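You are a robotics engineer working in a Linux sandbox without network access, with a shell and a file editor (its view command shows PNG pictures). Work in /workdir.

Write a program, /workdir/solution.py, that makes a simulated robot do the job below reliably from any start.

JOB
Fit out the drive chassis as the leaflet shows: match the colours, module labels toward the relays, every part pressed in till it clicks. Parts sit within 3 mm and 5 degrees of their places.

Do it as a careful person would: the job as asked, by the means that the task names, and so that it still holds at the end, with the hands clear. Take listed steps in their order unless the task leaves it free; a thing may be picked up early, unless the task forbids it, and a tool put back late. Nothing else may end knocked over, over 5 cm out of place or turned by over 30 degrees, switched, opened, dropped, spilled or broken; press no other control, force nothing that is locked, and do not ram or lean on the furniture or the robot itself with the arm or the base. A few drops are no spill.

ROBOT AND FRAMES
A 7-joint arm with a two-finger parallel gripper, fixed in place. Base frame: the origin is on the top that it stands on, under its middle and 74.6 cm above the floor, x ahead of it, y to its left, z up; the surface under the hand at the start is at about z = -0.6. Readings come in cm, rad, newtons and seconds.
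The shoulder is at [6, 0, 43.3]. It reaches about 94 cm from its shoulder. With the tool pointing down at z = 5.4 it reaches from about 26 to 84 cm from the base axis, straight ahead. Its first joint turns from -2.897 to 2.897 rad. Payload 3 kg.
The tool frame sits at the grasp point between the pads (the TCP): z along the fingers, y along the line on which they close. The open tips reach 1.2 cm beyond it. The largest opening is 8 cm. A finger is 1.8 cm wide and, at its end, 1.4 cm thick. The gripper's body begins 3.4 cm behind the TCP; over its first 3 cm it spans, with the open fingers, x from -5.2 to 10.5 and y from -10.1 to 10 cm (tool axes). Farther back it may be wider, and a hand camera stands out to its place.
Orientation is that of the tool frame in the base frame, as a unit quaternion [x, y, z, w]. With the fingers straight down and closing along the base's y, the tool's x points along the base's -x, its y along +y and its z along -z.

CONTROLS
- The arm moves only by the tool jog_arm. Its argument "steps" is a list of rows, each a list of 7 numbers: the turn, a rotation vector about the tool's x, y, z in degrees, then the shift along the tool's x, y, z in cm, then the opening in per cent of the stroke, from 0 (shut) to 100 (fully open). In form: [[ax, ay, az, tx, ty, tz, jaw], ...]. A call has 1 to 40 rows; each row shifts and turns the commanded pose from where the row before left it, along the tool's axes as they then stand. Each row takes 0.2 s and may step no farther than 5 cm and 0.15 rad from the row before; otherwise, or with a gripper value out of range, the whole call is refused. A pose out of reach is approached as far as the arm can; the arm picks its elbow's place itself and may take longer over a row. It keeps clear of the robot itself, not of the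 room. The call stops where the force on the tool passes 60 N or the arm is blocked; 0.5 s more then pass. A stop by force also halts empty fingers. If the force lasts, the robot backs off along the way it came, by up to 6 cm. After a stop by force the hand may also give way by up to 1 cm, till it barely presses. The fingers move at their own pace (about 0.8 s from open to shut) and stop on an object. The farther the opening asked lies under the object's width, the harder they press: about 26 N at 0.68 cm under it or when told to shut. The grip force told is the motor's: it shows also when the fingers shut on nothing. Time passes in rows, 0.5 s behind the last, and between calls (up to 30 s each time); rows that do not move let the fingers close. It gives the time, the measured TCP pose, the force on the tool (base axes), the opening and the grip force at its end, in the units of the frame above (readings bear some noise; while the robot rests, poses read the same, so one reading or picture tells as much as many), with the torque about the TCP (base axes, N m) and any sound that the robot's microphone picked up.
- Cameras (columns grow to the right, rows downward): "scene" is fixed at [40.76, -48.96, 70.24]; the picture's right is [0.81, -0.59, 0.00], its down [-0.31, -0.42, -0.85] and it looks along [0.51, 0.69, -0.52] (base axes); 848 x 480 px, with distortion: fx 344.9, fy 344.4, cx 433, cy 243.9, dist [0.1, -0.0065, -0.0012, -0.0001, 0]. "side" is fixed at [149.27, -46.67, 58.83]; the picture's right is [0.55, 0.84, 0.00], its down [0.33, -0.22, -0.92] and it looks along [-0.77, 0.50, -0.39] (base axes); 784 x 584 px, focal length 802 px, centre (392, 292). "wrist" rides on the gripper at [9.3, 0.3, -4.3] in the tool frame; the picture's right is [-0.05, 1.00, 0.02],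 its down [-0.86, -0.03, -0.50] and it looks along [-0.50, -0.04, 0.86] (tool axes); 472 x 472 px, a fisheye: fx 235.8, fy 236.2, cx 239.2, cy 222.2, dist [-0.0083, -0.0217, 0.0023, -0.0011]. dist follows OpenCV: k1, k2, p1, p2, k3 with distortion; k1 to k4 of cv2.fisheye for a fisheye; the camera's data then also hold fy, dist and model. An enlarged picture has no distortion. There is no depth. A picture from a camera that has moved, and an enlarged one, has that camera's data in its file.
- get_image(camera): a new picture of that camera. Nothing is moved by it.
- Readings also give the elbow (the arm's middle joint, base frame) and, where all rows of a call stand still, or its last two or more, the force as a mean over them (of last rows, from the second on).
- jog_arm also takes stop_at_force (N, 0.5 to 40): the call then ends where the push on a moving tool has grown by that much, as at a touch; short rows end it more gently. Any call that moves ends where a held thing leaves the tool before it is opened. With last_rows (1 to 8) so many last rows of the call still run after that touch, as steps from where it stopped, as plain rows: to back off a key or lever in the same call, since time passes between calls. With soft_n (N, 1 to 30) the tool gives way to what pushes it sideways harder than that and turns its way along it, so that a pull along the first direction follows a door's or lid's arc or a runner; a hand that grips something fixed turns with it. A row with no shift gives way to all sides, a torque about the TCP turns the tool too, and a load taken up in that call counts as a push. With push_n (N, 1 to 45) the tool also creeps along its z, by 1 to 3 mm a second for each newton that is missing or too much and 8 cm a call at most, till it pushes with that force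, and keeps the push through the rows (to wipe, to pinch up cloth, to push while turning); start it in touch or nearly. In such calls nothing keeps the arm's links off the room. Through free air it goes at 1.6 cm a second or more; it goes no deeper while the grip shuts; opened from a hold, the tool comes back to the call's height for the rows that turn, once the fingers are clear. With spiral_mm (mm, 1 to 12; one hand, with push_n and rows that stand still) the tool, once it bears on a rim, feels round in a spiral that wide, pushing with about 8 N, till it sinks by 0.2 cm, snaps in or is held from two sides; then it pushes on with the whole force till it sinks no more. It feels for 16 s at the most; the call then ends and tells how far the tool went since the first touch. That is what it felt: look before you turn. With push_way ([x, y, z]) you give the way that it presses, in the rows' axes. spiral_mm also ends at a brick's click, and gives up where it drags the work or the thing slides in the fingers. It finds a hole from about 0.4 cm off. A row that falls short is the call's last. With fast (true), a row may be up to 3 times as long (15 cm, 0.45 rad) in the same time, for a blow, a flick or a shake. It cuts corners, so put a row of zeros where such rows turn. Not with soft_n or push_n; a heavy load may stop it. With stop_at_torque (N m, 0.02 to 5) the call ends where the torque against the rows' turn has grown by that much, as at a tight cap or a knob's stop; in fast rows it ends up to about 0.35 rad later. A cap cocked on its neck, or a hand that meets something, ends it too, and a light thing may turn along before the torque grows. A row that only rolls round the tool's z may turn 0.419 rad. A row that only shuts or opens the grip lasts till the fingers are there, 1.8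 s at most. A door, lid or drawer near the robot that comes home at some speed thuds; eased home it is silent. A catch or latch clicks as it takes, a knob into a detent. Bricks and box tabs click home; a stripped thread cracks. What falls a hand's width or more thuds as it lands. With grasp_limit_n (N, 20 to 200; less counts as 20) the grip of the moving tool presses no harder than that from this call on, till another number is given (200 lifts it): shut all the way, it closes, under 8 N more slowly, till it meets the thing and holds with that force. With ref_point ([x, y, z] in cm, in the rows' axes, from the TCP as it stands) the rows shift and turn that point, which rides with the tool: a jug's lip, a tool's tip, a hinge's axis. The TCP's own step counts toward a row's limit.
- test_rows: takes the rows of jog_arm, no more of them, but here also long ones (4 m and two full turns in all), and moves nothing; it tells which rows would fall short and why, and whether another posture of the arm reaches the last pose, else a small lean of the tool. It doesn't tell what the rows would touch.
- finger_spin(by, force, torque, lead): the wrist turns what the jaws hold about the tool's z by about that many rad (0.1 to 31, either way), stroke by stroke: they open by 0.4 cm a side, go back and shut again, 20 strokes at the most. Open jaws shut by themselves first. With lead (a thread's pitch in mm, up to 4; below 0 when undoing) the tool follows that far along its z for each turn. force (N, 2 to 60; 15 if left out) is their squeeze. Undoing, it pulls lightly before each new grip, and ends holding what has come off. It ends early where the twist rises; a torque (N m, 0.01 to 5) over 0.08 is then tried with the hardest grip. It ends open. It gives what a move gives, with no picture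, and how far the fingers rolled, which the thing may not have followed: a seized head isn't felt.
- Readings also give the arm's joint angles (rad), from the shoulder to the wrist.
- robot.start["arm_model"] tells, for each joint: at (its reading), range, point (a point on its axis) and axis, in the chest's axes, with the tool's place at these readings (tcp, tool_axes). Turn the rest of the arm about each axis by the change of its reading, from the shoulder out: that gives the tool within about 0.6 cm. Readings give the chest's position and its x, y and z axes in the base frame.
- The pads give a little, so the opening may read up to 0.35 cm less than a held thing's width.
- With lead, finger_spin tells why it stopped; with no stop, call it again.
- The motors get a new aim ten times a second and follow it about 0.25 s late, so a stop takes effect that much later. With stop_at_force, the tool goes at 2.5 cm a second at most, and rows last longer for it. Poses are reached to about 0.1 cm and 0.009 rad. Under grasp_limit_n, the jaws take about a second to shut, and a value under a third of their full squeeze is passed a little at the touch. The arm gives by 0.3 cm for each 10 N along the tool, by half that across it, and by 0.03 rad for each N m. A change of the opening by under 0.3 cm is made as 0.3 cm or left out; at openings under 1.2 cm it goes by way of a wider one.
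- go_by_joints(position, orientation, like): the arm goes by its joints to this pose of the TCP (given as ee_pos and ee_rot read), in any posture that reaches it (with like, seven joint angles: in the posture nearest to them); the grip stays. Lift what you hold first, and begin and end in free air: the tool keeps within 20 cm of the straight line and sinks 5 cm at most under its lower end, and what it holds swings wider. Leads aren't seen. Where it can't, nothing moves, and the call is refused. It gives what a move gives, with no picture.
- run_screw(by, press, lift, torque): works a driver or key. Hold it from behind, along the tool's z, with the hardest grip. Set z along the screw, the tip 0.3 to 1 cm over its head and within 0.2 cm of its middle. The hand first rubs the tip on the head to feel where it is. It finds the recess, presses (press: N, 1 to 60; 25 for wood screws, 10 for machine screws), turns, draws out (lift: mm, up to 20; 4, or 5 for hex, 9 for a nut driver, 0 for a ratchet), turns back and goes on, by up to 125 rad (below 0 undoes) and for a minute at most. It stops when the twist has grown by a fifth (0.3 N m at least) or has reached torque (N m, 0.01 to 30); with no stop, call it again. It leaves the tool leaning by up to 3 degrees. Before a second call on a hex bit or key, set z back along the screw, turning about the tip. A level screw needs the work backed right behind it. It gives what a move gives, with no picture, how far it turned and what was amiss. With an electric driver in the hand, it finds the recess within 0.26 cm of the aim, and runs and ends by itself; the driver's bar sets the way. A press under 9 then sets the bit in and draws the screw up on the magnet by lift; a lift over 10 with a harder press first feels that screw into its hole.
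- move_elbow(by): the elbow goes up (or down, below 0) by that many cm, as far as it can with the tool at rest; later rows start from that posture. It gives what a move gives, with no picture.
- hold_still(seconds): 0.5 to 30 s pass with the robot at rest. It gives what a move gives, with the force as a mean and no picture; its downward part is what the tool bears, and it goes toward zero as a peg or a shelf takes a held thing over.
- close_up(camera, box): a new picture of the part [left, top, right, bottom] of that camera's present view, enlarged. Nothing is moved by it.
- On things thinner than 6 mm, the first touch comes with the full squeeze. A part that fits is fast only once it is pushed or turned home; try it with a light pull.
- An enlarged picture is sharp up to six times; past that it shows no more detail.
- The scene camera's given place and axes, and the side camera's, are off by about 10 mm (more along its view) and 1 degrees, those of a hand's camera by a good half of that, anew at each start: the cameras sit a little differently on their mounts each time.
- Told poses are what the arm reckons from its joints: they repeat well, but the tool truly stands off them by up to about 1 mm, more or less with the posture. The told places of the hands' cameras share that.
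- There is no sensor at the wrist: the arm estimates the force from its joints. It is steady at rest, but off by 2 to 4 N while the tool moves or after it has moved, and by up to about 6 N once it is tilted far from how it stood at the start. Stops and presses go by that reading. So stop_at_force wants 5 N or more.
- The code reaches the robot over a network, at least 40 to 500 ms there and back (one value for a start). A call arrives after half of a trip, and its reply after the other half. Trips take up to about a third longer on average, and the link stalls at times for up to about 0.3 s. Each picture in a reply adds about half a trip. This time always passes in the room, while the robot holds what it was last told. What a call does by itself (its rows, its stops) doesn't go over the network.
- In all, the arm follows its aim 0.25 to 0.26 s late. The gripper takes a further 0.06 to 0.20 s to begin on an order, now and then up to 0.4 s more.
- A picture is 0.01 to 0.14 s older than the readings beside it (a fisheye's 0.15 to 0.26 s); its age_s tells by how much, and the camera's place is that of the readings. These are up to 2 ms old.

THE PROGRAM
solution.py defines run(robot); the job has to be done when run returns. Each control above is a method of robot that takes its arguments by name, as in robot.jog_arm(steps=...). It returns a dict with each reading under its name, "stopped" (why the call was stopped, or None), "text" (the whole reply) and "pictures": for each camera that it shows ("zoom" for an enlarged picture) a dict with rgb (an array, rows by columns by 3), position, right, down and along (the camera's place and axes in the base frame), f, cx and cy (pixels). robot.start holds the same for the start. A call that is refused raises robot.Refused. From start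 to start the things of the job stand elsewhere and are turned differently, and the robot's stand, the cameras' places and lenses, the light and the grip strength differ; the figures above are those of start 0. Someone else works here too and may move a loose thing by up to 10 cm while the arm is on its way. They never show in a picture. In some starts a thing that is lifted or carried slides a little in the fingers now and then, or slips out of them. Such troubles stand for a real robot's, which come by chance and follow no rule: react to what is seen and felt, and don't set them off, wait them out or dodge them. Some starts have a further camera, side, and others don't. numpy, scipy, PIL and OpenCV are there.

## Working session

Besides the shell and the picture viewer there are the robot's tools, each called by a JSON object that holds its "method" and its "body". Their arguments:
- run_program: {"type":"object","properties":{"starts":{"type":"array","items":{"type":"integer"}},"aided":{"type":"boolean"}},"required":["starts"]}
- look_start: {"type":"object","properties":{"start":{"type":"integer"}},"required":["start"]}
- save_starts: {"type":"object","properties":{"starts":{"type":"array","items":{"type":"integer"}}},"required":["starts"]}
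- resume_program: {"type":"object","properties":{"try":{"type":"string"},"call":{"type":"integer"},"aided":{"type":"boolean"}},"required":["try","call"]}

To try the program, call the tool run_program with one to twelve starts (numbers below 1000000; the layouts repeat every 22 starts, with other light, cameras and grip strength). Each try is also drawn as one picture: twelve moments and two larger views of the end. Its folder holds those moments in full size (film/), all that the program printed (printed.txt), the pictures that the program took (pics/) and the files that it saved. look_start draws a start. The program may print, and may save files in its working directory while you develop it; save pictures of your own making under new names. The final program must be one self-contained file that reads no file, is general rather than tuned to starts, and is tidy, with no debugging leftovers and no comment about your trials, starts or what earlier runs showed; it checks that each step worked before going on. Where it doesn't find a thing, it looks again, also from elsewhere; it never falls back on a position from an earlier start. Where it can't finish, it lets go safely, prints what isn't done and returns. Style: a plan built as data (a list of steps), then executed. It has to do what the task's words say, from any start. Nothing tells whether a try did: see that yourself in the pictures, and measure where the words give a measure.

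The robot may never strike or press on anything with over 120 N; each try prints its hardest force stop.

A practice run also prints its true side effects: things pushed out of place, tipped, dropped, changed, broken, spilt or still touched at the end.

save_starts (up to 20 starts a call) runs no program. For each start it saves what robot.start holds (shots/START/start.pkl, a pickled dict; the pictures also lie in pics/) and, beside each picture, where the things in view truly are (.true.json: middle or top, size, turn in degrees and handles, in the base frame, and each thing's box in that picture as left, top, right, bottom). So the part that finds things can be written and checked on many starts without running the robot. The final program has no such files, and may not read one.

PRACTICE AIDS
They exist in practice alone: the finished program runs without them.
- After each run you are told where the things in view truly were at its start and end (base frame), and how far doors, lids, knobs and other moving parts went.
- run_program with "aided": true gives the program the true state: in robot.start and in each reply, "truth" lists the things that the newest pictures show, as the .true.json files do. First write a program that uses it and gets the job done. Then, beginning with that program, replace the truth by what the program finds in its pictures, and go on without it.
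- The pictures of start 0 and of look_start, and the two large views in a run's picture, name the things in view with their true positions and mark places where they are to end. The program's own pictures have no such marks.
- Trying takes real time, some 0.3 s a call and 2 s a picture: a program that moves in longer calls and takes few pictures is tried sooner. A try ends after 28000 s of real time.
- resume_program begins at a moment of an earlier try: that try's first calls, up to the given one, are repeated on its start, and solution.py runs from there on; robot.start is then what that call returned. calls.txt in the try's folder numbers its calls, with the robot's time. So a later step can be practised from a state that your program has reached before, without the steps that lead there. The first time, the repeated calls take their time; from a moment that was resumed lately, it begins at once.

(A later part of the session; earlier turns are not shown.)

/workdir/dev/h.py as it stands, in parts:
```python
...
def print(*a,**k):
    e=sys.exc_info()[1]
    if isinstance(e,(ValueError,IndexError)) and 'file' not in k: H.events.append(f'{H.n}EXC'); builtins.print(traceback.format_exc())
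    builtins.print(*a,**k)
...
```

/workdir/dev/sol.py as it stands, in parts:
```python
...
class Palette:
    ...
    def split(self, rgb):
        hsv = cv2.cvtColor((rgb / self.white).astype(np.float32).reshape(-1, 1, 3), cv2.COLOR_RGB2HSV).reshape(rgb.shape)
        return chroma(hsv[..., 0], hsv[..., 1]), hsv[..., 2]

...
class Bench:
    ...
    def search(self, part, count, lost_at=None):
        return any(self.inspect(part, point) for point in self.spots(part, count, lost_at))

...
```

{"method": "run_program", "body": {"starts": [192,196,197,198,200,201,206,209,210,213,217,224], "aided": true}}

```text
start 192: the program ran to its end; ended at 2162 s after 1354 calls; force stops 1, the hardest at 69 N; side effects: none; picture: runs/024_start192/film.png
truly, at the start (base frame, cm): drive chassis middle [43.5, 38.7, 1.3], turned -133.0 degrees; white power module middle [50.0, 16.9, 3.2], turned 133.0 degrees; orange drive module middle [71.2, 12.7, 0.4], turned -37.0 degrees; yellow drive module middle [67.2, 34.4, 0.4], turned 140.0 degrees; teal drive module middle [55.5, 10.9, 3.2], turned 133.0 degrees; white terminal plug middle [31.9, 71.1, -0.1], turned -134.0 degrees; orange terminal plug middle [41.8, 63.3, -0.1], turned -104.0 degrees; yellow terminal plug middle [26.2, 56.9, 1.6], turned -50.0 degrees; teal terminal plug middle [43.4, 59.0, -0.1], turned 123.0 degrees; plug-in relay middle [30.0, 52.5, 2.3], turned -55.0 degrees; plug-in relay middle [22.4, 61.3, 2.3], turned -50.0 degrees; plug-in relay middle [9.6, 57.8, 0.2], turned -141.0 degrees; red flat fuse middle [15.3, 45.1, -0.4], turned 134.0 degrees; blue flat fuse middle [27.5, 43.2, -0.4], turned 40.0 degrees; clock battery middle [17.7, 56.0, 2.7], turned 102.0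 degrees; drive chassis leaflet middle [21.1, 19.1, 12.4], turned 130.0 degrees
truly, at the end (base frame, cm): drive chassis middle [43.5, 38.7, 1.3], turned -133.0 degrees; white power module middle [51.6, 42.3, 3.8], turned -133.0 degrees; orange drive module middle [47.9, 38.3, 3.8], turned -133.0 degrees; yellow drive module middle [44.3, 34.3, 3.8], turned -133.0 degrees; teal drive module middle [40.6, 30.3, 3.8], turned -133.0 degrees; white terminal plug middle [52.6, 41.5, 7.3], turned -133.0 degrees; orange terminal plug middle [48.8, 37.5, 7.3], turned -133.0 degrees; yellow terminal plug middle [45.2, 33.5, 7.3], turned -133.0 degrees; teal terminal plug middle [41.5, 29.5, 7.3], turned -133.0 degrees; plug-in relay middle [43.2, 45.3, 2.8], turned 47.0 degrees; plug-in relay middle [40.5, 42.3, 2.8], turned 48.0 degrees; plug-in relay middle [46.0, 48.3, 2.8], turned -133.0 degrees; red flat fuse middle [38.0, 39.6, 2.3], turned -133.0 degrees; blue flat fuse middle [36.0, 37.5, 2.3], turned -133.0 degrees; clock battery middle [33.8, 35.0, 2.3], turned 173.0 degrees
1354 2025 ++++++++++++++ 233:lie where it did 268s 270:t in the fingers 876:forced 1157s 1259:forced

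start 196: the program ran to its end; ended at 2611 s after 1572 calls; force stops 1, the hardest at 66 N; side effects: none; picture: runs/024_start196/film.png
truly, at the start (base frame, cm): drive chassis middle [56.5, 19.7, 1.8], turned 105.0 degrees; white power module middle [53.9, -9.6, 3.6], turned 102.0 degrees; orange drive module middle [63.8, 1.3, 3.6], turned 104.0 degrees; yellow drive module middle [73.8, 3.8, 0.8], turned 12.0 degrees; teal drive module middle [49.3, -21.3, 0.8], turned 89.0 degrees; white terminal plug middle [62.4, 56.0, 0.3], turned -166.0 degrees; orange terminal plug middle [66.0, 52.5, 0.3], turned 76.0 degrees; yellow terminal plug middle [51.5, 44.3, 2.0], turned 101.0 degrees; teal terminal plug middle [64.6, 47.3, 0.3], turned 175.0 degrees; plug-in relay middle [52.5, 38.5, 2.8], turned -80.0 degrees; plug-in relay middle [50.5, 50.1, 2.8], turned -80.0 degrees; plug-in relay middle [35.7, 37.2, 0.6], turned -47.0 degrees; red flat fuse middle [34.1, 50.7, 0.0], turned 26.0 degrees; blue flat fuse middle [42.3, 55.3, 0.0], turned -28.0 degrees; clock battery middle [43.3, 49.0, 3.1], turned -34.0 degrees; chassis module board middle [58.8, -4.2, 0.5], turned 104.0 degrees
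truly, at the end (base frame, cm): drive chassis middle [56.5, 19.7, 1.8], turned 105.0 degrees; white power module middle [55.2, 10.8, 4.2], turned 105.0 degrees; orange drive module middle [53.8, 16.2, 4.2], turned 105.0 degrees; yellow drive module middle [52.4, 21.5, 4.2], turned 105.0 degrees; teal drive module middle [51.0, 26.8, 4.2], turned 105.0 degrees; white terminal plug middle [54.0, 10.5, 7.8], turned -75.0 degrees; orange terminal plug middle [52.5, 15.8, 7.8], turned 105.0 degrees; yellow terminal plug middle [51.2, 21.1, 7.8], turned 105.0 degrees; teal terminal plug middle [49.8, 26.5, 7.8], turned -75.0 degrees; plug-in relay middle [62.3, 16.4, 3.2], turned -76.0 degrees; plug-in relay middle [61.2, 20.3, 3.3], turned -75.0 degrees; plug-in relay middle [63.3, 12.4, 3.3], turned 105.0 degrees; red flat fuse middle [60.2, 24.0, 2.8], turned 105.0 degrees; blue flat fuse middle [59.5, 26.8, 2.8], turned 105.0 degrees; clock battery middle [58.7, 30.0, 2.8], turned -51.0 degrees; chassis module board middle [58.8, -4.2, 0.5], turned 104.0 degrees
1572 2361 ++++++++++++++ 270s 335:lie where it did 479s 800s 863s 1141:forced 1395:forced

start 197: the program ran to its end; ended at 1938 s after 1340 calls; force stops 2, the hardest at 69 N; side effects: none; picture: runs/024_start197/film.png
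truly, at the start (base frame, cm): drive chassis middle [57.3, 27.0, 1.9], turned 0.0 degrees; white power module middle [47.8, -6.8, 3.7], turned 102.0 degrees; orange drive module middle [55.5, 10.9, 1.6], turned 97.0 degrees; yellow drive module middle [70.5, 4.6, 1.0], turned 110.0 degrees; teal drive module middle [46.2, 0.8, 3.7], turned 102.0 degrees; white terminal plug middle [61.8, 61.9, 0.5], turned -21.0 degrees; orange terminal plug middle [57.9, 39.7, 0.5], turned -88.0 degrees; yellow terminal plug middle [54.1, 50.4, 2.1], turned -90.0 degrees; teal terminal plug middle [66.8, 50.7, 0.5], turned -168.0 degrees; plug-in relay middle [54.1, 44.8, 2.8], turned -90.0 degrees; plug-in relay middle [54.0, 56.0, 2.8], turned -90.0 degrees; plug-in relay middle [46.2, 44.8, 2.8], turned -90.0 degrees; red flat fuse middle [38.8, 41.0, 0.2], turned 94.0 degrees; blue flat fuse middle [38.3, 44.2, 0.2], turned -103.0 degrees; clock battery middle [47.2, 57.0, 3.2], turned 109.0 degrees; drive chassis leaflet middle [25.7, 24.8, 13.0], turned 90.0 degrees
truly, at the end (base frame, cm): drive chassis middle [57.3, 27.0, 1.9], turned 0.0 degrees; white power module middle [49.5, 30.4, 4.2], turned 0.0 degrees; orange drive module middle [54.7, 30.4, 4.2], turned 0.0 degrees; yellow drive module middle [59.9, 30.3, 4.2], turned 0.0 degrees; teal drive module middle [65.1, 30.3, 4.2], turned 0.0 degrees; white terminal plug middle [49.5, 31.6, 7.6], turned 180.0 degrees; orange terminal plug middle [54.7, 31.6, 7.6], turned 180.0 degrees; yellow terminal plug middle [59.9, 31.6, 7.6], turned 0.0 degrees; teal terminal plug middle [65.2, 31.5, 7.7], turned -180.0 degrees; plug-in relay middle [56.7, 22.5, 3.3], turned -1.0 degrees; plug-in relay middle [48.9, 22.6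, 3.3], turned -1.0 degrees; plug-in relay middle [52.8, 22.6, 3.4], turned 0.0 degrees; red flat fuse middle [60.2, 22.6, 2.9], turned 0.0 degrees; blue flat fuse middle [63.0, 22.5, 2.8], turned 0.0 degrees; clock battery middle [66.2, 22.5, 2.8], turned -100.0 degrees; chassis module board middle [52.7, -1.8, 0.7], turned 102.0 degrees
1340 1791 ++++++++++++++ 896:forced 1225:forced

start 198: the program ran to its end; ended at 4645 s after 3132 calls; force stops 2, the hardest at 85 N; side effects: kit rack module yellow on the floor; picture: runs/024_start198/film.png
truly, at the start (base frame, cm): drive chassis middle [50.7, 13.8, 1.6], turned 103.0 degrees; white power module middle [12.2, 36.7, 0.6], turned -20.0 degrees; orange drive module middle [31.3, 6.8, 0.6], turned 35.0 degrees; yellow drive module middle [34.8, 18.3, 0.6], turned 165.0 degrees; teal drive module middle [29.9, 38.8, 0.6], turned -111.0 degrees; white terminal plug middle [65.1, 0.9, 0.1], turned -105.0 degrees; orange terminal plug middle [79.7, 4.0, 1.8], turned -7.0 degrees; yellow terminal plug middle [64.1, 18.6, 0.1], turned -146.0 degrees; teal terminal plug middle [73.6, -1.3, 0.1], turned 140.0 degrees; plug-in relay middle [87.6, 13.8, 0.4], turned 105.0 degrees; plug-in relay middle [80.9, 11.1, 2.6], turned 171.0 degrees; plug-in relay middle [79.6, 29.2, 0.4], turned -130.0 degrees; red flat fuse middle [71.8, 29.7, -0.1], turned 170.0 degrees; blue flat fuse middle [67.9, 30.6, -0.1], turned -97.0 degrees; clock battery middle [82.5, 21.2, 2.9], turned -165.0 degrees; chassis module board middle [22.9, 23.0, 0.3], turned -21.0 degrees
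truly, at the end (base frame, cm): drive chassis middle [50.7, 13.8, 1.6], turned 103.0 degrees; white power module middle [49.3, 5.1, 4.0], turned 104.0 degrees; orange drive module middle [48.0, 10.4, 4.0], turned 103.0 degrees; yellow drive module middle [7.1, -51.5, -73.4], turned -7.0 degrees; teal drive module middle [45.5, 20.9, 4.0], turned 103.0 degrees; white terminal plug middle [48.0, 4.8, 7.5], turned 104.0 degrees; orange terminal plug middle [46.8, 10.1, 7.5], turned -77.0 degrees; yellow terminal plug middle [64.1, 18.6, 0.1], turned -146.0 degrees; teal terminal plug middle [44.3, 20.6, 7.5], turned 103.0 degrees; plug-in relay middle [57.3, 6.4, 3.0], turned 104.0 degrees; plug-in relay middle [55.4, 14.3, 3.1], turned 104.0 degrees; plug-in relay middle [87.6, 31.9, 0.4], turned -117.0 degrees; red flat fuse middle [54.6, 17.9, 2.6], turned 103.0 degrees; blue flat fuse middle [53.9, 20.7, 2.6], turned -77.0 degrees; clock battery middle [53.1, 23.9, 2.6], turned 179.0 degrees
3132 4000 ++-+++-++-++++ 456s 458:t in the fingers 601:it wasn't found 746:it wasn't found 882:it wasn't found 951s 1023s 1441:it has moved 1590:lie where it did 1661A 1661:o way to take it 1670A 1670:o way to take it 1679A 1679:o way to take it 1688A 1688:o way to take it 1697A 1697:o way to take it 1706A 1706:o way to tak

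start 200: the program ran to its end; ended at 1895 s after 1362 calls; force stops 1, the hardest at 60 N; side effects: none; picture: runs/024_start200/film.png
truly, at the start (base frame, cm): drive chassis middle [36.3, 42.3, 1.7], turned 46.0 degrees; white power module middle [54.3, 6.1, 0.7], turned 172.0 degrees; orange drive module middle [62.6, 37.5, 0.7], turned -175.0 degrees; yellow drive module middle [69.2, 17.2, 0.7], turned -60.0 degrees; teal drive module middle [34.1, 18.9, 0.7], turned 24.0 degrees; white terminal plug middle [37.1, 69.8, 0.2], turned -64.0 degrees; orange terminal plug middle [32.0, 70.1, 0.2], turned 38.0 degrees; yellow terminal plug middle [19.4, 62.8, 2.0], turned 39.0 degrees; teal terminal plug middle [28.4, 74.0, 0.2], turned 129.0 degrees; plug-in relay middle [24.0, 66.5, 2.7], turned -140.0 degrees; plug-in relay middle [14.8, 59.0, 2.7], turned 39.0 degrees; plug-in relay middle [13.5, 47.8, 0.5], turned -78.0 degrees; red flat fuse middle [3.1, 61.9, -0.1], turned -50.0 degrees; blue flat fuse middle [25.6, 56.9, 2.0], turned 39.0 degrees; clock battery middle [17.6, 51.3, 3.1], turned -146.0 degrees
truly, at the end (base frame, cm): drive chassis middle [36.3, 42.3, 1.7], turned 46.0 degrees; white power module middle [27.9, 38.9, 4.2], turned 46.0 degrees; orange drive module middle [31.8, 42.9, 4.2], turned 46.0 degrees; yellow drive module middle [35.7, 46.8, 4.2], turned 46.0 degrees; teal drive module middle [39.6, 50.8, 4.3], turned 46.0 degrees; white terminal plug middle [26.9, 39.8, 7.8], turned 45.0 degrees; orange terminal plug middle [30.8, 43.8, 7.8], turned 45.0 degrees; yellow terminal plug middle [34.7, 47.7, 7.8], turned 45.0 degrees; teal terminal plug middle [38.7, 51.7, 7.9], turned 46.0 degrees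; plug-in relay middle [33.5, 32.6, 3.2], turned -134.0 degrees; plug-in relay middle [39.3, 38.6, 3.2], turned 46.0 degrees; plug-in relay middle [36.4, 35.6, 3.2], turned 46.0 degrees; red flat fuse middle [41.9, 41.3, 2.7], turned -134.0 degrees; blue flat fuse middle [44.0, 43.4, 2.7], turned 46.0 degrees; clock battery middle [46.4, 45.8, 2.7], turned -94.0 degrees
1362 1847 ++++++++++++++ 940s 984s 1021:forced 1245:forced

start 201: the program ran to its end; ended at 2023 s after 1351 calls; force stops 0; side effects: none; picture: runs/024_start201/film.png
truly, at the start (base frame, cm): drive chassis middle [34.3, 43.7, 1.3], turned 133.0 degrees; white power module middle [50.5, 28.0, 3.1], turned 137.0 degrees; orange drive module middle [48.4, 14.0, 3.1], turned 137.0 degrees; yellow drive module middle [55.1, 40.9, 0.4], turned -9.0 degrees; teal drive module middle [42.6, 19.4, 3.1], turned 137.0 degrees; white terminal plug middle [33.9, 61.4, -0.1], turned 43.0 degrees; orange terminal plug middle [29.1, 65.0, -0.1], turned -60.0 degrees; yellow terminal plug middle [16.7, 59.8, 1.6], turned 137.0 degrees; teal terminal plug middle [25.8, 60.6, 1.6], turned -47.0 degrees; plug-in relay middle [20.6, 55.7, 2.3], turned -47.0 degrees; plug-in relay middle [6.7, 66.5, 0.2], turned 21.0 degrees; plug-in relay middle [12.8, 41.9, 0.2], turned 155.0 degrees; red flat fuse middle [9.5, 43.8, -0.4], turned -67.0 degrees; blue flat fuse middle [-1.3, 58.2, -0.4], turned 55.0 degrees; clock battery middle [8.4, 59.6, 2.7], turned 54.0 degrees; chassis module board middle [49.5, 21.0, 0.1], turned 137.0 degrees
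truly, at the end (base frame, cm): drive chassis middle [34.2, 43.7, 1.3], turned 133.0 degrees; white power module middle [37.2, 35.6, 3.7], turned 133.0 degrees; orange drive module middle [33.6, 39.5, 3.7], turned 133.0 degrees; yellow drive module middle [29.9, 43.3, 3.8], turned 133.0 degrees; teal drive module middle [26.3, 47.2, 3.7], turned 133.0 degrees; white terminal plug middle [36.3, 34.8, 7.2], turned 133.0 degrees; orange terminal plug middle [32.7, 38.6, 7.2], turned 133.0 degrees; yellow terminal plug middle [29.1, 42.5, 7.2], turned 133.0 degrees; teal terminal plug middle [25.4, 46.4, 7.2], turned -47.0 degrees; plug-in relay middle [43.4, 40.6, 2.8], turned -46.0 degrees; plug-in relay middle [40.7, 43.5, 2.8], turned -47.0 degrees; plug-in relay middle [37.9, 46.4, 2.8], turned 133.0 degrees; red flat fuse middle [35.5, 49.0, 2.3], turned 133.0 degrees; blue flat fuse middle [33.5, 51.1, 2.3], turned 133.0 degrees; clock battery middle [31.3, 53.4, 2.3], turned 2.0 degrees
1351 1875 ++++++++++++++ 380:lie where it did 813:forced 824A 1176:it has moved 1197:it has moved 1237:forced

start 206: the program ran to its end; ended at 2113 s after 1577 calls; force stops 0; side effects: none; picture: runs/024_start206/film.png
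truly, at the start (base frame, cm): drive chassis middle [58.7, 5.7, 1.9], turned 176.0 degrees; white power module middle [41.0, -17.9, 3.7], turned 70.0 degrees; orange drive module middle [54.9, -14.3, 3.7], turned 70.0 degrees; yellow drive module middle [67.2, -17.6, 0.9], turned 40.0 degrees; teal drive module middle [34.7, -25.1, 2.7], turned -109.0 degrees; white terminal plug middle [74.3, 18.6, 0.5], turned 83.0 degrees; orange terminal plug middle [78.0, 30.3, 0.5], turned -101.0 degrees; yellow terminal plug middle [63.1, 33.1, 2.1], turned -102.0 degrees; teal terminal plug middle [61.7, 19.9, 0.5], turned 58.0 degrees; plug-in relay middle [62.0, 27.5, 2.9], turned -102.0 degrees; plug-in relay middle [64.3, 38.8, 2.9], turned 73.0 degrees; plug-in relay middle [45.2, 25.4, 0.7], turned -80.0 degrees; red flat fuse middle [45.6, 29.2, 0.2], turned -90.0 degrees; blue flat fuse middle [73.5, 47.6, 0.2], turned 46.0 degrees; clock battery middle [57.5, 42.6, 3.2], turned 124.0 degrees; drive chassis leaflet middle [29.4, 12.7, 12.9], turned 78.0 degrees
truly, at the end (base frame, cm): drive chassis middle [58.6, 5.7, 1.9], turned 173.0 degrees; white power module middle [66.2, 1.3, 4.3], turned 173.0 degrees; orange drive module middle [60.8, 1.9, 4.3], turned 174.0 degrees; yellow drive module middle [55.5, 2.6, 4.3], turned 174.0 degrees; teal drive module middle [50.1, 3.2, 4.3], turned 173.0 degrees; white terminal plug middle [66.1, 0.1, 7.8], turned 174.0 degrees; orange terminal plug middle [60.7, 0.6, 7.8], turned 174.0 degrees; yellow terminal plug middle [55.3, 1.3, 7.8], turned 174.0 degrees; teal terminal plug middle [50.0, 1.9, 7.8], turned 173.0 degrees; plug-in relay middle [59.7, 10.2, 3.4], turned -7.0 degrees; plug-in relay middle [67.7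, 9.3, 3.4], turned 174.0 degrees; plug-in relay middle [63.7, 9.7, 3.4], turned 174.0 degrees; red flat fuse middle [56.1, 10.6, 2.9], turned 173.0 degrees; blue flat fuse middle [53.2, 11.0, 2.9], turned 173.0 degrees; clock battery middle [49.9, 11.3, 2.9], turned -40.0 degrees; chassis module board middle [47.9, -16.1, 0.6], turned 70.0 degrees
1577 1973 ++++++++++++++ 495:it has moved 855:forced 863A 873s 997s 1322s 1347s 1401s 1463:r in the fingers

start 209: the program ran to its end; ended at 2715 s after 1575 calls; force stops 1, the hardest at 64 N; side effects: none; picture: runs/024_start209/film.png
truly, at the start (base frame, cm): drive chassis middle [46.9, 36.6, 1.5], turned 111.0 degrees; white power module middle [58.6, 2.9, 3.3], turned 133.0 degrees; orange drive module middle [67.2, 26.1, 2.2], turned 17.0 degrees; yellow drive module middle [67.3, 11.2, 3.3], turned 133.0 degrees; teal drive module middle [52.2, -5.8, 0.5], turned 64.0 degrees; white terminal plug middle [35.0, 70.7, 0.0], turned -128.0 degrees; orange terminal plug middle [46.4, 61.3, 0.0], turned -88.0 degrees; yellow terminal plug middle [36.3, 48.0, 0.0], turned -71.0 degrees; teal terminal plug middle [42.9, 65.6, 0.0], turned 103.0 degrees; plug-in relay middle [19.3, 65.2, 0.3], turned -155.0 degrees; plug-in relay middle [25.3, 61.8, 2.4], turned -54.0 degrees; plug-in relay middle [12.2, 60.0, 0.3], turned 32.0 degrees; red flat fuse middle [13.4, 48.4, -0.3], turned 109.0 degrees; blue flat fuse middle [22.7, 39.5, -0.3], turned 137.0 degrees; clock battery middle [17.0, 59.7, 2.8], turned -107.0 degrees; chassis plug board middle [27.5, 56.3, 0.2], turned 126.0 degrees
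truly, at the end (base frame, cm): drive chassis middle [46.9, 36.6, 1.5], turned 111.0 degrees; white power module middle [46.6, 27.8, 3.9], turned 111.0 degrees; orange drive module middle [44.7, 32.9, 3.9], turned 111.0 degrees; yellow drive module middle [42.8, 38.0, 3.9], turned 111.0 degrees; teal drive module middle [40.8, 43.0, 3.9], turned 111.0 degrees; white terminal plug middle [45.4, 27.4, 7.4], turned 111.0 degrees; orange terminal plug middle [43.5, 32.5, 7.4], turned -69.0 degrees; yellow terminal plug middle [41.6, 37.6, 7.5], turned -69.0 degrees; teal terminal plug middle [39.7, 42.6, 7.4], turned -70.0 degrees; plug-in relay middle [52.9, 33.9, 2.9], turned -69.0 degrees; plug-in relay middle [51.5, 37.7, 2.9], turned -69.0 degrees; plug-in relay middle [54.3, 30.1, 2.9], turned 110.0 degrees; red flat fuse middle [50.2, 41.2, 2.4], turned 111.0 degrees; blue flat fuse middle [49.2, 43.9, 2.5], turned 110.0 degrees; clock battery middle [48.0, 46.9, 2.4], turned 75.0 degrees
1575 2330 ++++++++++++++ 921:forced 1297:forced 1377:r in the fingers 1460:r in the fingers

start 210: the program ran to its end; ended at 2647 s after 1541 calls; force stops 1, the hardest at 104 N; side effects: none; picture: runs/024_start210/film.png
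truly, at the start (base frame, cm): drive chassis middle [40.7, 43.4, 1.9], turned 124.0 degrees; white power module middle [51.0, 13.2, 3.7], turned 116.0 degrees; orange drive module middle [61.4, 39.2, 0.9], turned 65.0 degrees; yellow drive module middle [61.8, 18.4, 3.7], turned 116.0 degrees; teal drive module middle [37.4, 18.0, 2.3], turned -142.0 degrees; white terminal plug middle [40.3, 71.6, 0.4], turned -165.0 degrees; orange terminal plug middle [27.9, 79.6, 0.4], turned 165.0 degrees; yellow terminal plug middle [23.1, 62.9, 2.1], turned -64.0 degrees; teal terminal plug middle [38.6, 60.3, 0.4], turned 113.0 degrees; plug-in relay middle [30.9, 53.8, 0.7], turned -127.0 degrees; plug-in relay middle [17.3, 72.9, 0.7], turned 19.0 degrees; plug-in relay middle [18.2, 47.0, 0.7], turned -36.0 degrees; red flat fuse middle [14.2, 62.4, 2.2], turned -64.0 degrees; blue flat fuse middle [-1.1, 51.1, 0.1], turned 2.0 degrees; clock battery middle [11.5, 64.4, 3.2], turned -160.0 degrees; drive chassis leaflet middle [17.6, 26.8, 12.9], turned 128.0 degrees
truly, at the end (base frame, cm): drive chassis middle [40.7, 43.4, 1.9], turned 124.0 degrees; white power module middle [42.4, 34.8, 4.3], turned 124.0 degrees; orange drive module middle [39.3, 39.2, 4.3], turned 124.0 degrees; yellow drive module middle [36.3, 43.7, 4.3], turned 124.0 degrees; teal drive module middle [33.2, 48.2, 4.3], turned 124.0 degrees; white terminal plug middle [41.4, 34.1, 7.8], turned -56.0 degrees; orange terminal plug middle [38.3, 38.6, 7.9], turned 124.0 degrees; yellow terminal plug middle [35.3, 43.0, 7.9], turned -56.0 degrees; teal terminal plug middle [32.2, 47.5, 7.8], turned -56.0 degrees; plug-in relay middle [44.9, 45.6, 3.3], turned 124.0 degrees; plug-in relay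 middle [47.2, 42.2, 3.4], turned 124.0 degrees; plug-in relay middle [49.5, 38.9, 3.4], turned -56.0 degrees; red flat fuse middle [42.8, 48.6, 2.9], turned -55.0 degrees; blue flat fuse middle [41.2, 51.0, 2.9], turned 125.0 degrees; clock battery middle [39.3, 53.8, 3.0], turned 62.0 degrees
1541 2362 ++++++++++++++ 864s 978s 1046:forced 1341:forced 1405:r in the fingers

start 213: the program ran to its end; ended at 2311 s after 1448 calls; force stops 2, the hardest at 82 N; side effects: none; picture: runs/024_start213/film.png
truly, at the start (base frame, cm): drive chassis middle [55.2, 15.0, 2.3], turned -163.0 degrees; white power module middle [47.6, -23.2, 3.7], turned 179.0 degrees; orange drive module middle [73.1, -3.9, 1.9], turned -21.0 degrees; yellow drive module middle [62.9, 5.4, 2.1], turned -73.0 degrees; teal drive module middle [38.1, -12.3, 2.6], turned -173.0 degrees; white terminal plug middle [64.9, 31.4, 0.8], turned 180.0 degrees; orange terminal plug middle [67.6, 34.3, 0.8], turned -105.0 degrees; yellow terminal plug middle [50.3, 37.9, 2.5], turned -83.0 degrees; teal terminal plug middle [63.1, 41.6, 0.8], turned -173.0 degrees; plug-in relay middle [51.1, 31.9, 3.3], turned -78.0 degrees; plug-in relay middle [49.5, 43.8, 3.3], turned -83.0 degrees; plug-in relay middle [35.2, 27.2, 1.1], turned 116.0 degrees; red flat fuse middle [38.5, 53.0, 0.5], turned 40.0 degrees; blue flat fuse middle [27.8, 39.1, 0.5], turned 168.0 degrees; clock battery middle [39.2, 44.8, 3.7], turned -140.0 degrees; chassis plug board middle [48.8, 37.7, 1.0], turned 97.0 degrees
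truly, at the end (base frame, cm): drive chassis middle [55.2, 15.0, 2.3], turned -163.0 degrees; white power module middle [64.3, 14.0, 4.8], turned -163.0 degrees; orange drive module middle [58.9, 12.4, 4.8], turned -163.0 degrees; yellow drive module middle [53.6, 10.7, 4.8], turned -163.0 degrees; teal drive module middle [48.2, 9.1, 4.8], turned -163.0 degrees; white terminal plug middle [64.7, 12.7, 8.4], turned -163.0 degrees; orange terminal plug middle [59.3, 11.1, 8.4], turned -163.0 degrees; yellow terminal plug middle [54.0, 9.5, 8.4], turned -163.0 degrees; teal terminal plug middle [48.6, 7.9, 8.5], turned -163.0 degrees; plug-in relay middle [62.4, 22.2, 3.8], turned -163.0 degrees; plug-in relay middle [58.4, 21.0, 3.8], turned 17.0 degrees; plug-in relay middle [54.5, 19.7, 3.8], turned 17.0 degrees; red flat fuse middle [50.8, 18.7, 3.3], turned -163.0 degrees; blue flat fuse middle [47.9, 17.8, 3.3], turned -163.0 degrees; clock battery middle [44.7, 16.8, 3.3], turned -131.0 degrees; chassis module board middle [56.4, -11.5, 1.0], turned 88.0 degrees
1448 2169 ++++++++++++++ 399s 705s 813:forced 934s 1297:forced 1383s

start 217: the program ran to its end; ended at 3598 s after 2049 calls; force stops 0; side effects: none; picture: runs/024_start217/film.png
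truly, at the start (base frame, cm): drive chassis middle [52.5, 30.8, 1.9], turned -127.0 degrees; white power module middle [80.3, 43.0, 3.2], turned -119.0 degrees; orange drive module middle [70.8, 44.2, 3.8], turned -120.0 degrees; yellow drive module middle [48.6, 52.4, 1.0], turned -31.0 degrees; teal drive module middle [60.4, 50.1, 3.8], turned -120.0 degrees; white terminal plug middle [24.0, 15.1, 0.5], turned -35.0 degrees; orange terminal plug middle [33.8, 25.0, 0.5], turned -154.0 degrees; yellow terminal plug middle [35.9, 10.5, 2.2], turned -116.0 degrees; teal terminal plug middle [30.3, 28.2, 0.5], turned 173.0 degrees; plug-in relay middle [45.3, 19.3, 0.8], turned -29.0 degrees; plug-in relay middle [33.6, 5.1, 2.9], turned 67.0 degrees; plug-in relay middle [47.2, -4.6, 0.8], turned 51.0 degrees; red flat fuse middle [43.2, -6.9, 0.2], turned 73.0 degrees; blue flat fuse middle [38.1, -5.1, 0.2], turned -113.0 degrees; clock battery middle [41.2, 2.9, 3.3], turned -19.0 degrees; chassis plug board middle [37.2, 9.9, 0.7], turned -113.0 degrees
truly, at the end (base frame, cm): drive chassis middle [52.5, 30.8, 1.9], turned -127.0 degrees; white power module middle [60.2, 35.1, 4.4], turned -127.0 degrees; orange drive module middle [56.9, 30.8, 4.4], turned -127.0 degrees; yellow drive module middle [53.6, 26.5, 4.4], turned -127.0 degrees; teal drive module middle [50.3, 22.2, 4.4], turned -127.0 degrees; white terminal plug middle [61.2, 34.3, 7.9], turned 53.0 degrees; orange terminal plug middle [58.0, 30.0, 7.9], turned 53.0 degrees; yellow terminal plug middle [54.7, 25.7, 7.9], turned -127.0 degrees; teal terminal plug middle [51.3, 21.4, 8.0], turned -128.0 degrees; plug-in relay middle [49.2, 34.1, 3.4], turned -127.0 degrees; plug-in relay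 middle [54.0, 40.5, 3.4], turned 53.0 degrees; plug-in relay middle [51.6, 37.3, 3.4], turned -127.0 degrees; red flat fuse middle [46.9, 31.1, 2.9], turned -127.0 degrees; blue flat fuse middle [45.2, 28.8, 2.9], turned -127.0 degrees; clock battery middle [43.2, 26.1, 2.9], turned 168.0 degrees; drive chassis leaflet middle [70.0, 10.1, 13.0], turned -127.0 degrees
truly, parts that move: returns mailer tuck flap turns from 90 (shut) to 0 (open) degrees: -0 at the start, -0 to -0 on the way, -0 at the end
2049 3073 ++++++++++++++ 320:n't where it was 493:lie where it did 583:lie where it did 997R 999R 1001R 1001: can't get there 1004R 1005R 1006R 1006: can't get there 1205:forced 1216A 1368: where it should 1418: where it should 1598:lie where it did 1785:forced 1869:r in the fingers 1967:it has moved

start 224: the program ran to its end; ended at 2341 s after 1754 calls; force stops 2, the hardest at 66 N; side effects: none; picture: runs/024_start224/film.png
truly, at the start (base frame, cm): drive chassis middle [52.6, 19.7, 1.3], turned 111.0 degrees; white power module middle [46.0, -23.5, 0.3], turned -86.0 degrees; orange drive module middle [58.5, -18.9, 0.3], turned -94.0 degrees; yellow drive module middle [69.9, 3.8, 0.3], turned -119.0 degrees; teal drive module middle [39.5, 5.0, 0.9], turned 118.0 degrees; white terminal plug middle [54.9, 36.4, -0.2], turned -92.0 degrees; orange terminal plug middle [60.6, 49.4, -0.2], turned -122.0 degrees; yellow terminal plug middle [49.0, 32.9, -0.2], turned 4.0 degrees; teal terminal plug middle [58.8, 44.5, -0.2], turned -166.0 degrees; plug-in relay middle [46.9, 40.4, 2.2], turned -79.0 degrees; plug-in relay middle [40.5, 56.7, 0.1], turned -149.0 degrees; plug-in relay middle [38.3, 32.6, 0.1], turned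 177.0 degrees; red flat fuse middle [28.7, 51.0, -0.5], turned 30.0 degrees; blue flat fuse middle [31.1, 40.1, -0.5], turned -74.0 degrees; clock battery middle [38.6, 51.1, 2.6], turned 118.0 degrees; chassis module board middle [54.3, -4.3, 0.0], turned 101.0 degrees
truly, at the end (base frame, cm): drive chassis middle [52.6, 19.7, 1.3], turned 111.0 degrees; white power module middle [52.3, 11.0, 3.7], turned 111.0 degrees; orange drive module middle [50.3, 16.0, 3.7], turned 110.0 degrees; yellow drive module middle [48.4, 21.0, 3.7], turned 111.0 degrees; teal drive module middle [46.6, 26.1, 3.7], turned 111.0 degrees; white terminal plug middle [51.1, 10.5, 7.2], turned -70.0 degrees; orange terminal plug middle [49.2, 15.5, 7.2], turned -70.0 degrees; yellow terminal plug middle [47.2, 20.6, 7.2], turned 111.0 degrees; teal terminal plug middle [45.4, 25.6, 7.2], turned -69.0 degrees; plug-in relay middle [57.1, 20.8, 2.7], turned -69.0 degrees; plug-in relay middle [60.0, 13.3, 2.7], turned 111.0 degrees; plug-in relay middle [58.5, 17.0, 2.7], turned -69.0 degrees; red flat fuse middle [55.9, 24.2, 2.2], turned 111.0 degrees; blue flat fuse middle [54.9, 26.9, 2.2], turned 110.0 degrees; clock battery middle [53.7, 30.0, 2.2], turned 52.0 degrees
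1754 2258 ++++++++++++++ 1311:forced 1319A 1665:forced
```

```bash
cd /workdir/dev; W=150 ./lg 024_start198 440 462 "truth.*(plug|fuse|relay|chassis|battery)"; grep "passed its limit" ../runs/024_*/log.txt | sed 's/  */ /g' | cut -c17-150 | sed 's/the force on the tool passed its limit//'
```

```text
[440] . go_ 0 [ 57.7 -12.88 12.49] F [-2. -0. -1.] w 7.8 0 
[441] . go_ 0 [ 57.85 -12.95 12.95] F [ 0. 2. -1.] w 7.8 0 
[442] . go_ 0 [ 57.84 -12.9 11. ] F [ 1. 2. -1.] w 7.8 0 
[443] . hol 0 [ 57.81 -12.89 10.99] F [ 1. 2. -1.] w 7.8 0 
[444] sight 0.99 d[ 0.06 -0.02 -0. ] r[ 0. 0. -0.1]
[445] . jog 15 12 [ 57.86 -12.94 3.82] F [-1. 1. -0.] w 7.8 0 
[446] sight 0.99 d[ 0. -0. 0.] r[-0. 0. -0.]
[447] . jog 1 [ 57.86 -12.92 3.53] F [-0. 1. 1.] w 7.8 0 
[448] . jog 9 8 [ 57.89 -12.98 1.46] F [0. 1. 1.] w 7.8 0 
[449] truth yellow drive module (57.1, -12.5, 0.6) 124.0 90
[449] . jog 1 [ 57.89 -12.97 1.44] F [-0. 1. 2.] w 6.19 24 
[450] truth yellow drive module (57.1, -12.5, 2.6) 29.0 90
[450] . jog 6 [ 57.87 -12.94 3.46] F [ 0. -0. -2.] w 6.19 24 
[451] truth yellow drive module (57.1, -12.5, 10.6) 50.0 90
[451] . jog 7 [ 57.89 -12.97 11.45] F [-0. 1. -3.] w 6.19 24 
[452] truth yellow drive module (57.0, -12.5, 14.5) 81.0 90
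[452] . go_ 0 [ 57.87 -12.99 15.31] F [ 0. -0. -2.] w 6.19 24 
[453] truth yellow drive module (57.3, -13.0, 14.3) 120.0 70
[453] . go_ 0 [ 57.61 -13.53 15.35] F [-0. 2. -2.] w 6.19 25 
[454] truth yellow drive module (57.0, -11.5, 14.2) 91.0 57
[454] . go_ 0 [ 56.96 -11.87 15.38] F [ 0. -2. -1.] w 6.19 24 
[455] truth yellow drive module (57.8, -11.6, 14.1) 60.0 36
[455] . go_ 0 [ 57.81 -11.46 15.37] F [ 0. 1. -1.] w 6.19 24 
[456] truth yellow drive module (36.6, -46.3, -45.2) 163.0 21
[456] . go_ 0 [ 58.37 -12.84 14.46] F [-1. -0. -1.] w 4.69 0 heard: thud stopped: the held thing left the tool
[456] SETBACK the held thing left the tool; the commanded pose is now the measured one
yellow module: the held thing left the tool; the commanded pose is now the measured one
[457] truth yellow drive module (7.1, -51.5, -73.4) -7.0 90
[457] . hol 0 [ 58.39 -12.89 14.51] F [0. 1. 1.] w 1.68 0 heard: thud, thud
[458] SETBACK it can't be made out in the fingers
yellow module: it can't be made out in the fingers
[459] . hol 0 [ 58.39 -12.9 14.5 ] F [0. 2. 1.] w 0.0 0 
[460] . jog 1 [ 58.39 -12.9 14.5 ] F [0. 2. 0.] w 0.0 0 
[460] let go at [ 58.12 -13.24 13.33] up[ 0.36 -0. 0.93] in holder [-31.69 -4.61 9.62] click False
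[461] . go_ 0 [ 63.01 -10.12 12.73] F [-0. 0. -0.] w 0.0 0 
[462] . hol 0 [ 63.12 -10.13 12.72] F [-1. 1. -1.] w 0.0 0 
t192/log.txt:[849] . jog 1 [46.04 48.2 3.4 ] F [0. 1. 0.] w 2.04 43 heard: snap stopped in row 1: the force on the tool passed its lim
t196/log.txt:[1222] . jog 1 [61.36 20.33 5.35] F [ 1. -1. 4.] w 2.02 22 heard: snap stopped in row 1: the force on the tool passed its
t197/log.txt:[198] . jog 3 18.0 [38.75 40.31 2.42] F [ 0. -2. 2.] w 0.0 0 stopped in row 3:  at 
t197/log.txt:[937] . jog 1 [52.8 23.28 5.42] F [-0. -0. 2.] w 1.88 22 heard: snap stopped in row 1: the force on the tool passed its l
t198/log.txt:[296] . jog 19 7 [30.84 6.74 3.33] F [-1. 1. -0.] w 0.05 0 stopped in row 17:  at 6
t198/log.txt:[1235] . jog 1 [48.03 4.8 8.84] F [-0. 0. 1.] w 1.45 48 heard: snap stopped in row 1: the force on the tool passed its li
t200/log.txt:[581] . jog 1 [27.02 39.76 9.22] F [-0. 1. 2.] w 1.54 26 heard: snap stopped in row 1: the force on the tool passed its l
t209/log.txt:[490] . jog 1 [45.39 27.42 8.69] F [-1. 0. 1.] w 1.48 22 heard: snap stopped in row 1: the force on the tool passed its l
t210/log.txt:[1516] . jog 1 [39.34 54.04 3.73] F [ 1. -0. 1.] w 1.62 23 heard: snap stopped in row 1: the force on the tool passed its
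t213/log.txt:[1152] . jog 1 [50.82 18.61 6.11] F [ 0. -1. 4.] w 0.0 1 heard: snap stopped in row 1: the force on the tool passed its l
t213/log.txt:[1271] . jog 1 [47.94 17.85 4.37] F [ 3. -1. -2.] w 1.14 23 heard: snap stopped in row 1: the force on the tool passed it
t224/log.txt:[1053] . jog 1 [45.46 25.64 7.92] F [ 0. -0. 5.] w 1.53 21 stopped in row 1:  at 66
t224/log.txt:[1108] . jog 1 [45.42 25.6 7.88] F [ 1. -1. 6.] w 1.53 21 heard: snap stopped in row 1: the force on the tool passed its 
```

```bash
cd /workdir/dev; cat a19.py; python3 a19.py 018 020 022 023 024 | cut -c1-130 | head -90
```

```text
# slips: where the hand was, where the part was found again
import re,sys,glob,numpy as np
np.set_printoptions(precision=0,suppress=True,linewidth=200)
for r in sorted(sum((glob.glob(f'/workdir/runs/{p}_start*') for p in sys.argv[1:]),[])):
    L=open(r+'/log.txt').read().split('\n'); plan=''; prev=None
    T={int(l.split()[0]):float(l.split()[1]) for l in open(r+'/calls.txt') if l[0].isdigit()}
    takes=0; slips=0
    for i,l in enumerate(L):
        if ' PLAN ' in l and 'NONE' not in l: plan=l.split('PLAN ')[1]; takes+=1; t0=None
        m=re.match(r'\[(\d+)\] +\. (\w+) .*?\[(.*?)\]',l)
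        if not m: continue
        n=int(m[1]); p=np.array(m[3].split(),float)
        if re.search(r'jog \d+ 8 \[',l): t0=T.get(n+1); path=0
        if prev is not None and plan and t0: path+=np.linalg.norm(p-prev[1])
        if 'left the tool' in l:
            slips+=1; name=re.match(r'(.*?) [xyz][+-]',plan)[1]
            f=next((re.search(r'\] [\d.]+ \[(.*?)\] up',k) for k in L[i:] if 'INSPECT '+name in k and 'None' not in k),None)
            e=np.array(f[1].split(),float) if f else p*np.nan
            a,b=prev[1][:2],p[:2]; u=np.clip((e[:2]-a)@(b-a)/((b-a)@(b-a)+1e-6),0,1)
            print(r[-12:].replace('_start',':'),n,name.split()[-1][:4],re.search(r'[xyz][+-]\d+/[+-]\d+',plan)[0],m[2],'t%.0f+%.1f'%(T[prev[0]]-t0,T[n]-T[prev[0]]),'z%.0f'%p[2],'len%.0f'%np.linalg.norm(b-a),'off%.0f'%np.linalg.norm(a+u*(b-a)-e[:2]),'r%.0f'%np.hypot(e[0]-6,e[1]))
        prev=n,p
018:143 208 modu x+0/+0 jog t2+1.4 z10 len0 off1 r53
018:143 344 modu y+45/-45 go_ t4+1.6 z17 len0 off10 r36
018:143 1311 fuse x+0/+0 jog t0+2.1 z5 len0 off0 r68
018:145 464 plug y-31/+60 jog t0+2.2 z3 len0 off1 r65
018:149 258 modu x+0/+0 go_ t4+2.3 z13 len18 off0 r56
018:149 424 modu x+0/+0 go_ t4+1.9 z15 len7 off0 r55
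018:149 1235 fuse x+0/+0 go_ t4+2.0 z15 len20 off3 r57
018:149 1287 fuse y-37/+56 go_ t10+2.2 z18 len1 off10 r66
018:149 1422 fuse y+48/-37 jog t12+3.1 z9 len0 off0 r61
018:149 1514 fuse y+2/-4 jog t0+1.6 z3 len0 off0 r47
018:149 1537 fuse y+3/+3 go_ t6+1.8 z13 len19 off1 r54
018:153 773 plug x+0/+0 go_ t4+2.1 z13 len16 off0 r63
018:153 913 K3 x+0/+0 jog t2+1.3 z10 len0 off2 r62
018:160 235 modu y+44/-45 go_ t8+1.8 z18 len3 off4 r56
018:160 734 K1 x+1/+0 go_ t10+2.9 z13 len12 off8 r51
018:160 1094 fuse y+52/-30 go_ t10+1.5 z13 len0 off13 r76
018:163 453 plug x+0/+0 jog t0+1.7 z6 len0 off0 r58
018:163 876 fuse y+0/+0 go_ t4+0.8 z13 len0 off0 r58
020:167 399 modu y-37/+52 jog t2+0.5 z6 len0 off0 r56
020:167 435 modu y+45/-45 jog t15+1.2 z12 len0 off4 r53
020:167 554 modu y-30/+60 jog t2+1.6 z11 len0 off1 r56
020:167 585 modu y+52/-37 jog t2+1.6 z10 len0 off0 r56
020:167 739 plug y+0/+0 go_ t6+2.1 z13 len15 off1 r59
020:167 793 plug x+0/+0 go_ t4+2.2 z13 len40 off2 r52
020:167 1025 K2 x+0/+0 go_ t4+2.4 z14 len48 off2 r56
020:169 202 modu x+17/+0 go_ t4+2.5 z16 len41 off2 r60
020:169 783 K1 x+1/+0 jog t2+1.6 z12 len0 off8 r50
020:171 542 plug y+0/+0 go_ t5+2.2 z12 len18 off18 r70
020:171 1119 fuse y+55/-30 jog t2+2.5 z12 len0 off0 r57
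020:173 755 plug x+0/+0 go_ t4+1.1 z12 len7 off0 r37
020:173 1090 K3 y-30/+60 go_ t12+1.2 z14 len1 off16 r39
020:173 1183 K3 x+46/-45 go_ t38+10.2 z25 len4 offnan rnan
020:174 319 modu y+30/-60 jog t11+3.1 z11 len0 off6 r56
020:174 477 plug y-16/-15 go_ t4+1.8 z13 len38 off3 r67
020:175 518 plug z+29/+30 go_ t5+3.0 z14 len32 off13 r89
020:175 1216 batt y+6/+7 jog t8+1.3 z11 len0 off0 r64
022:176 1469 K2 x+0/+0 jog t0+1.9 z6 len0 off4 r42
022:176 1832 fuse y+47/-37 go_ t6+2.4 z18 len14 off31 r94
022:180 1924 plug y+0/+0 go_ t4+2.3 z12 len53 off14 r45
022:180 2249 plug y+0/+0 jog t10+1.4 z9 len0 off3 r59
022:181 283 modu x+0/+0 go_ t4+1.9 z13 len8 off9 r63
022:181 1059 plug y-30/+60 jog t20+3.3 z8 len0 off1 r53
022:181 1256 K1 x+45/-45 go_ t8+1.9 z15 len1 off1 r60
022:181 1309 K1 x+7/+7 jog t2+2.0 z12 len0 off4 r56
022:181 1505 K3 x+0/+0 jog t15+4.1 z9 len0 off0 r57
023:182 204 modu x+0/+0 go_ t4+1.8 z13 len16 off1 r50
023:182 608 plug y+0/+0 jog t9+2.8 z8 len0 off5 r62
023:185 517 plug y-7/-7 go_ t6+2.8 z12 len29 off10 r54
023:185 683 plug x+1/+0 go_ t4+1.4 z13 len16 off4 r61
023:185 1164 fuse x+0/+0 jog t12+2.3 z10 len0 off0 r62
023:186 198 modu y-30/+60 jog t2+1.6 z10 len0 off1 r51
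023:186 720 plug y-30/+60 go_ t4+1.8 z14 len1 off4 r61
023:186 1136 K2 x+1/+0 go_ t6+2.7 z14 len12 off9 r53
023:187 442 plug y-30/+60 go_ t10+1.5 z14 len2 off6 r51
023:187 925 K2 x+0/+0 go_ t4+1.6 z14 len12 off0 r58
023:187 1014 K3 y+1/+0 jog t2+1.1 z7 len0 off1 r70
023:187 1947 batt z+1/+0 jog t2+2.3 z11 len0 off2 r57
023:188 585 modu y+7/+7 go_ t4+2.3 z12 len11 off0 r46
023:188 834 plug x+0/+0 go_ t4+1.8 z13 len13 off0 r55
023:188 1274 K3 x+0/+0 jog t7+3.0 z9 len0 off2 r58
023:188 1326 K3 x-37/+52 go_ t7+1.7 z16 len1 off8 r58
023:189 287 modu x+0/+0 go_ t4+1.6 z13 len17 off2 r48
023:189 346 modu x+0/+0 jog t2+1.6 z11 len0 off4 r56
023:189 495 modu y-30/+60 jog t2+2.0 z10 len0 off2 r58
023:189 1365 plug y-1/+0 go_ t8+2.3 z11 len34 off1 r57
023:189 2838 fuse x+0/+0 go_ t4+2.3 z14 len8 off1 r63
023:189 2869 fuse y-38/+44 go_ t6+1.5 z13 len1 off7 r62
023:202 296 modu y-29/+60 go_ t8+2.0 z15 len3 off13 r52
023:202 537 modu x+0/+0 go_ t4+1.8 z14 len15 off3 r57
023:202 575 modu x+37/-52 jog t14+3.4 z9 len0 off7 r63
024:192 268 modu y+37/-52 go_ t9+2.0 z17 len8 off7 r54
024:192 1157 fuse y-4/-4 jog t20+1.9 z4 len0 off0 r58
024:196 270 modu y+37/-52 go_ t8+1.4 z14 len1 off10 r73
024:196 479 modu x+0/+0 go_ t4+2.4 z16 len41 off6 r58
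024:196 800 plug y+7/+7 jog t13+4.3 z6 len0 off0 r58
024:196 863 plug x+0/+0 go_ t4+1.8 z13 len5 off0 r58
024:198 456 modu y-30/+60 go_ t11+1.5 z14 len1 offnan rnan
024:198 951 modu x+0/+0 jog t2+1.7 z11 len0 off6 r48
024:198 1023 modu x+45/-45 go_ t4+1.5 z15 len0 off6 r47
024:198 1886 fuse y+48/-37 jog t18+1.0 z5 len0 off1 r70
024:200 940 K2 y-38/+52 jog t0+1.9 z6 len0 off0 r58
024:200 984 K2 y-38/+52 jog t14+2.6 z8 len0 off1 r58
024:206 873 K2 x+0/+0 jog t0+2.5 z5 len0 off23 r55
024:206 997 K2 x+0/+0 jog t13+2.3 z11 len0 off0 r59
024:206 1322 batt y-30/+60 jog t0+2.1 z3 len0 off1 r57
024:206 1347 batt z+49/-37 jog t0+1.4 z3 len0 off2 r57
024:206 1401 batt y+0/+0 go_ t4+0.7 z15 len0 off2 r54
024:210 864 K1 y-30/+60 jog t38+1.9 z6 len0 off1 r56
024:210 978 K2 y+45/-45 jog t0+2.3 z6 len0 off0 r59
024:213 399 modu x+0/+0 jog t2+2.0 z15 len0 off0 r55
```

```bash
cd /workdir/dev; W=140 ./lg 024_start217 290 345 " \. " | head -30; echo; cat > a22.py <<'E'
import re,sys,glob,numpy as np
# truth jumps of things far from the hand
for r in sorted(sum((glob.glob(f'/workdir/runs/{p}_start*') for p in sys.argv[1:]),[])):
    last={}; cur=''
    for l in open(r+'/log.txt'):
        m=re.search(r'(PLAN|DRAG) (\w+ ?\w*)',l)
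        if m: cur=m[2]
        m=re.match(r'\[(\d+)\] +truth (.*?) \((.*?)\) (\S+) (\S+)',l)
        if not m or 'relay' in m[2]: continue
        p=np.array(m[3].split(','),float); k=m[2]
        mine=k.split()[-1]==cur.split(' ')[-1] and k.split()[0]==cur.split(' ')[0] or 'batt' in k and 'batt' in cur
        if k in last and np.linalg.norm(p-last[k])>2 and not mine: print(r[-12:],m[1],k,last[k],p,'while',cur)
        last[k]=p
E
python3 a22.py 016 017 018 022 024 | cut -c1-130 | head -30
```

```text
[294] sight 0.98 d[-0.02 0.01 0.01] r[ 0. -0. -0.1]
[296] sight 0.98 d[ 0.01 -0. -0. ] r[ 0. -0. -0.]
[298] truth white power module (80.3, 41.2, 1.9) 150.0 87
[299] truth white power module (80.4, 41.3, 1.9) 147.0 88
[300] truth white power module (79.8, 41.1, 2.0) 140.0 90
[300] truth teal drive module (60.3, 50.2, 3.8) -120.0 0
[300] truth chassis module board (67.5, 50.7, 0.7) -120.0 0
[301] truth white power module (78.8, 41.1, 2.1) 141.0 90
[301] truth teal drive module (59.7, 50.6, 3.8) -121.0 0
[301] truth chassis module board (66.9, 51.0, 0.7) -121.0 0
[302] truth white power module (77.9, 41.0, 2.1) 141.0 90
[302] truth teal drive module (59.1, 50.8, 3.8) -122.0 0
[302] truth chassis module board (66.3, 51.1, 0.7) -122.0 0
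[303] truth white power module (77.1, 40.9, 2.1) 141.0 90
[303] truth yellow drive module (48.0, 52.8, 1.0) -22.0 90
[303] truth teal drive module (58.5, 51.1, 3.8) -124.0 0
[303] truth chassis module board (65.8, 51.1, 0.7) -124.0 0
[304] truth white power module (76.2, 40.7, 2.1) 141.0 90
[304] truth yellow drive module (47.4, 53.2, 1.0) -23.0 90
[304] truth teal drive module (58.0, 51.3, 3.8) -125.0 0
[304] truth chassis module board (65.2, 51.2, 0.7) -125.0 0
[305] truth white power module (75.3, 40.6, 2.1) 142.0 90
[305] truth yellow drive module (46.9, 53.6, 1.0) -23.0 90
[305] truth teal drive module (57.5, 51.5, 3.8) -126.0 0
[305] truth chassis module board (64.7, 51.2, 0.7) -126.0 0
[306] truth white power module (74.4, 40.5, 2.1) 142.0 90
[306] truth yellow drive module (46.3, 54.0, 1.0) -23.0 90
[306] truth teal drive module (56.9, 51.8, 3.8) -128.0 0
[306] truth chassis module board (64.1, 51.3, 0.7) -128.0 0
[307] truth white power module (73.6, 40.3, 2.1) 141.0 90

016_start135 681 white terminal plug [55.5 17.4 15.8] [55.4 17.5 17.8] while orange plug
016_start135 682 white terminal plug [55.4 17.5 17.8] [48.8 41.2 12.2] while orange plug
016_start135 683 white terminal plug [48.8 41.2 12.2] [29.4 65.2 17.3] while orange plug
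016_start135 684 white terminal plug [29.4 65.2 17.3] [29.4 65.3 11.7] while orange plug
016_start135 687 white terminal plug [29.4 65.3 11.7] [29.4 65.3  2.8] while orange plug
016_start135 689 white terminal plug [29.4 65.3  2. ] [32.7 68.2  1.9] while orange plug
016_start135 691 white terminal plug [32.8 68.1  3.4] [32.7 68.  11.3] while orange plug
016_start135 692 white terminal plug [32.7 68.  11.3] [37.2 65.4 13.4] while orange plug
016_start135 693 white terminal plug [37.2 65.4 13.4] [37.3 65.3 10.8] while orange plug
016_start135 696 white terminal plug [37.3 65.3 10.8] [30.6 67.4 16.6] while orange plug
016_start135 697 white terminal plug [30.6 67.4 16.6] [30.6 67.4 14.6] while orange plug
016_start135 700 white terminal plug [30.6 67.4 14.7] [31.6 71.3  0.9] while orange plug
016_start135 701 white terminal plug [31.6 71.3  0.9] [27.9 71.1 -0.1] while orange plug
024_start206 130 clock battery [57.5 42.6  3.2] [51.6 34.9  2.4] while 
024_start217 1520 blue flat fuse [38.1 -5.1  0.2] [31.6 -3.2  0.2] while red fuse
```

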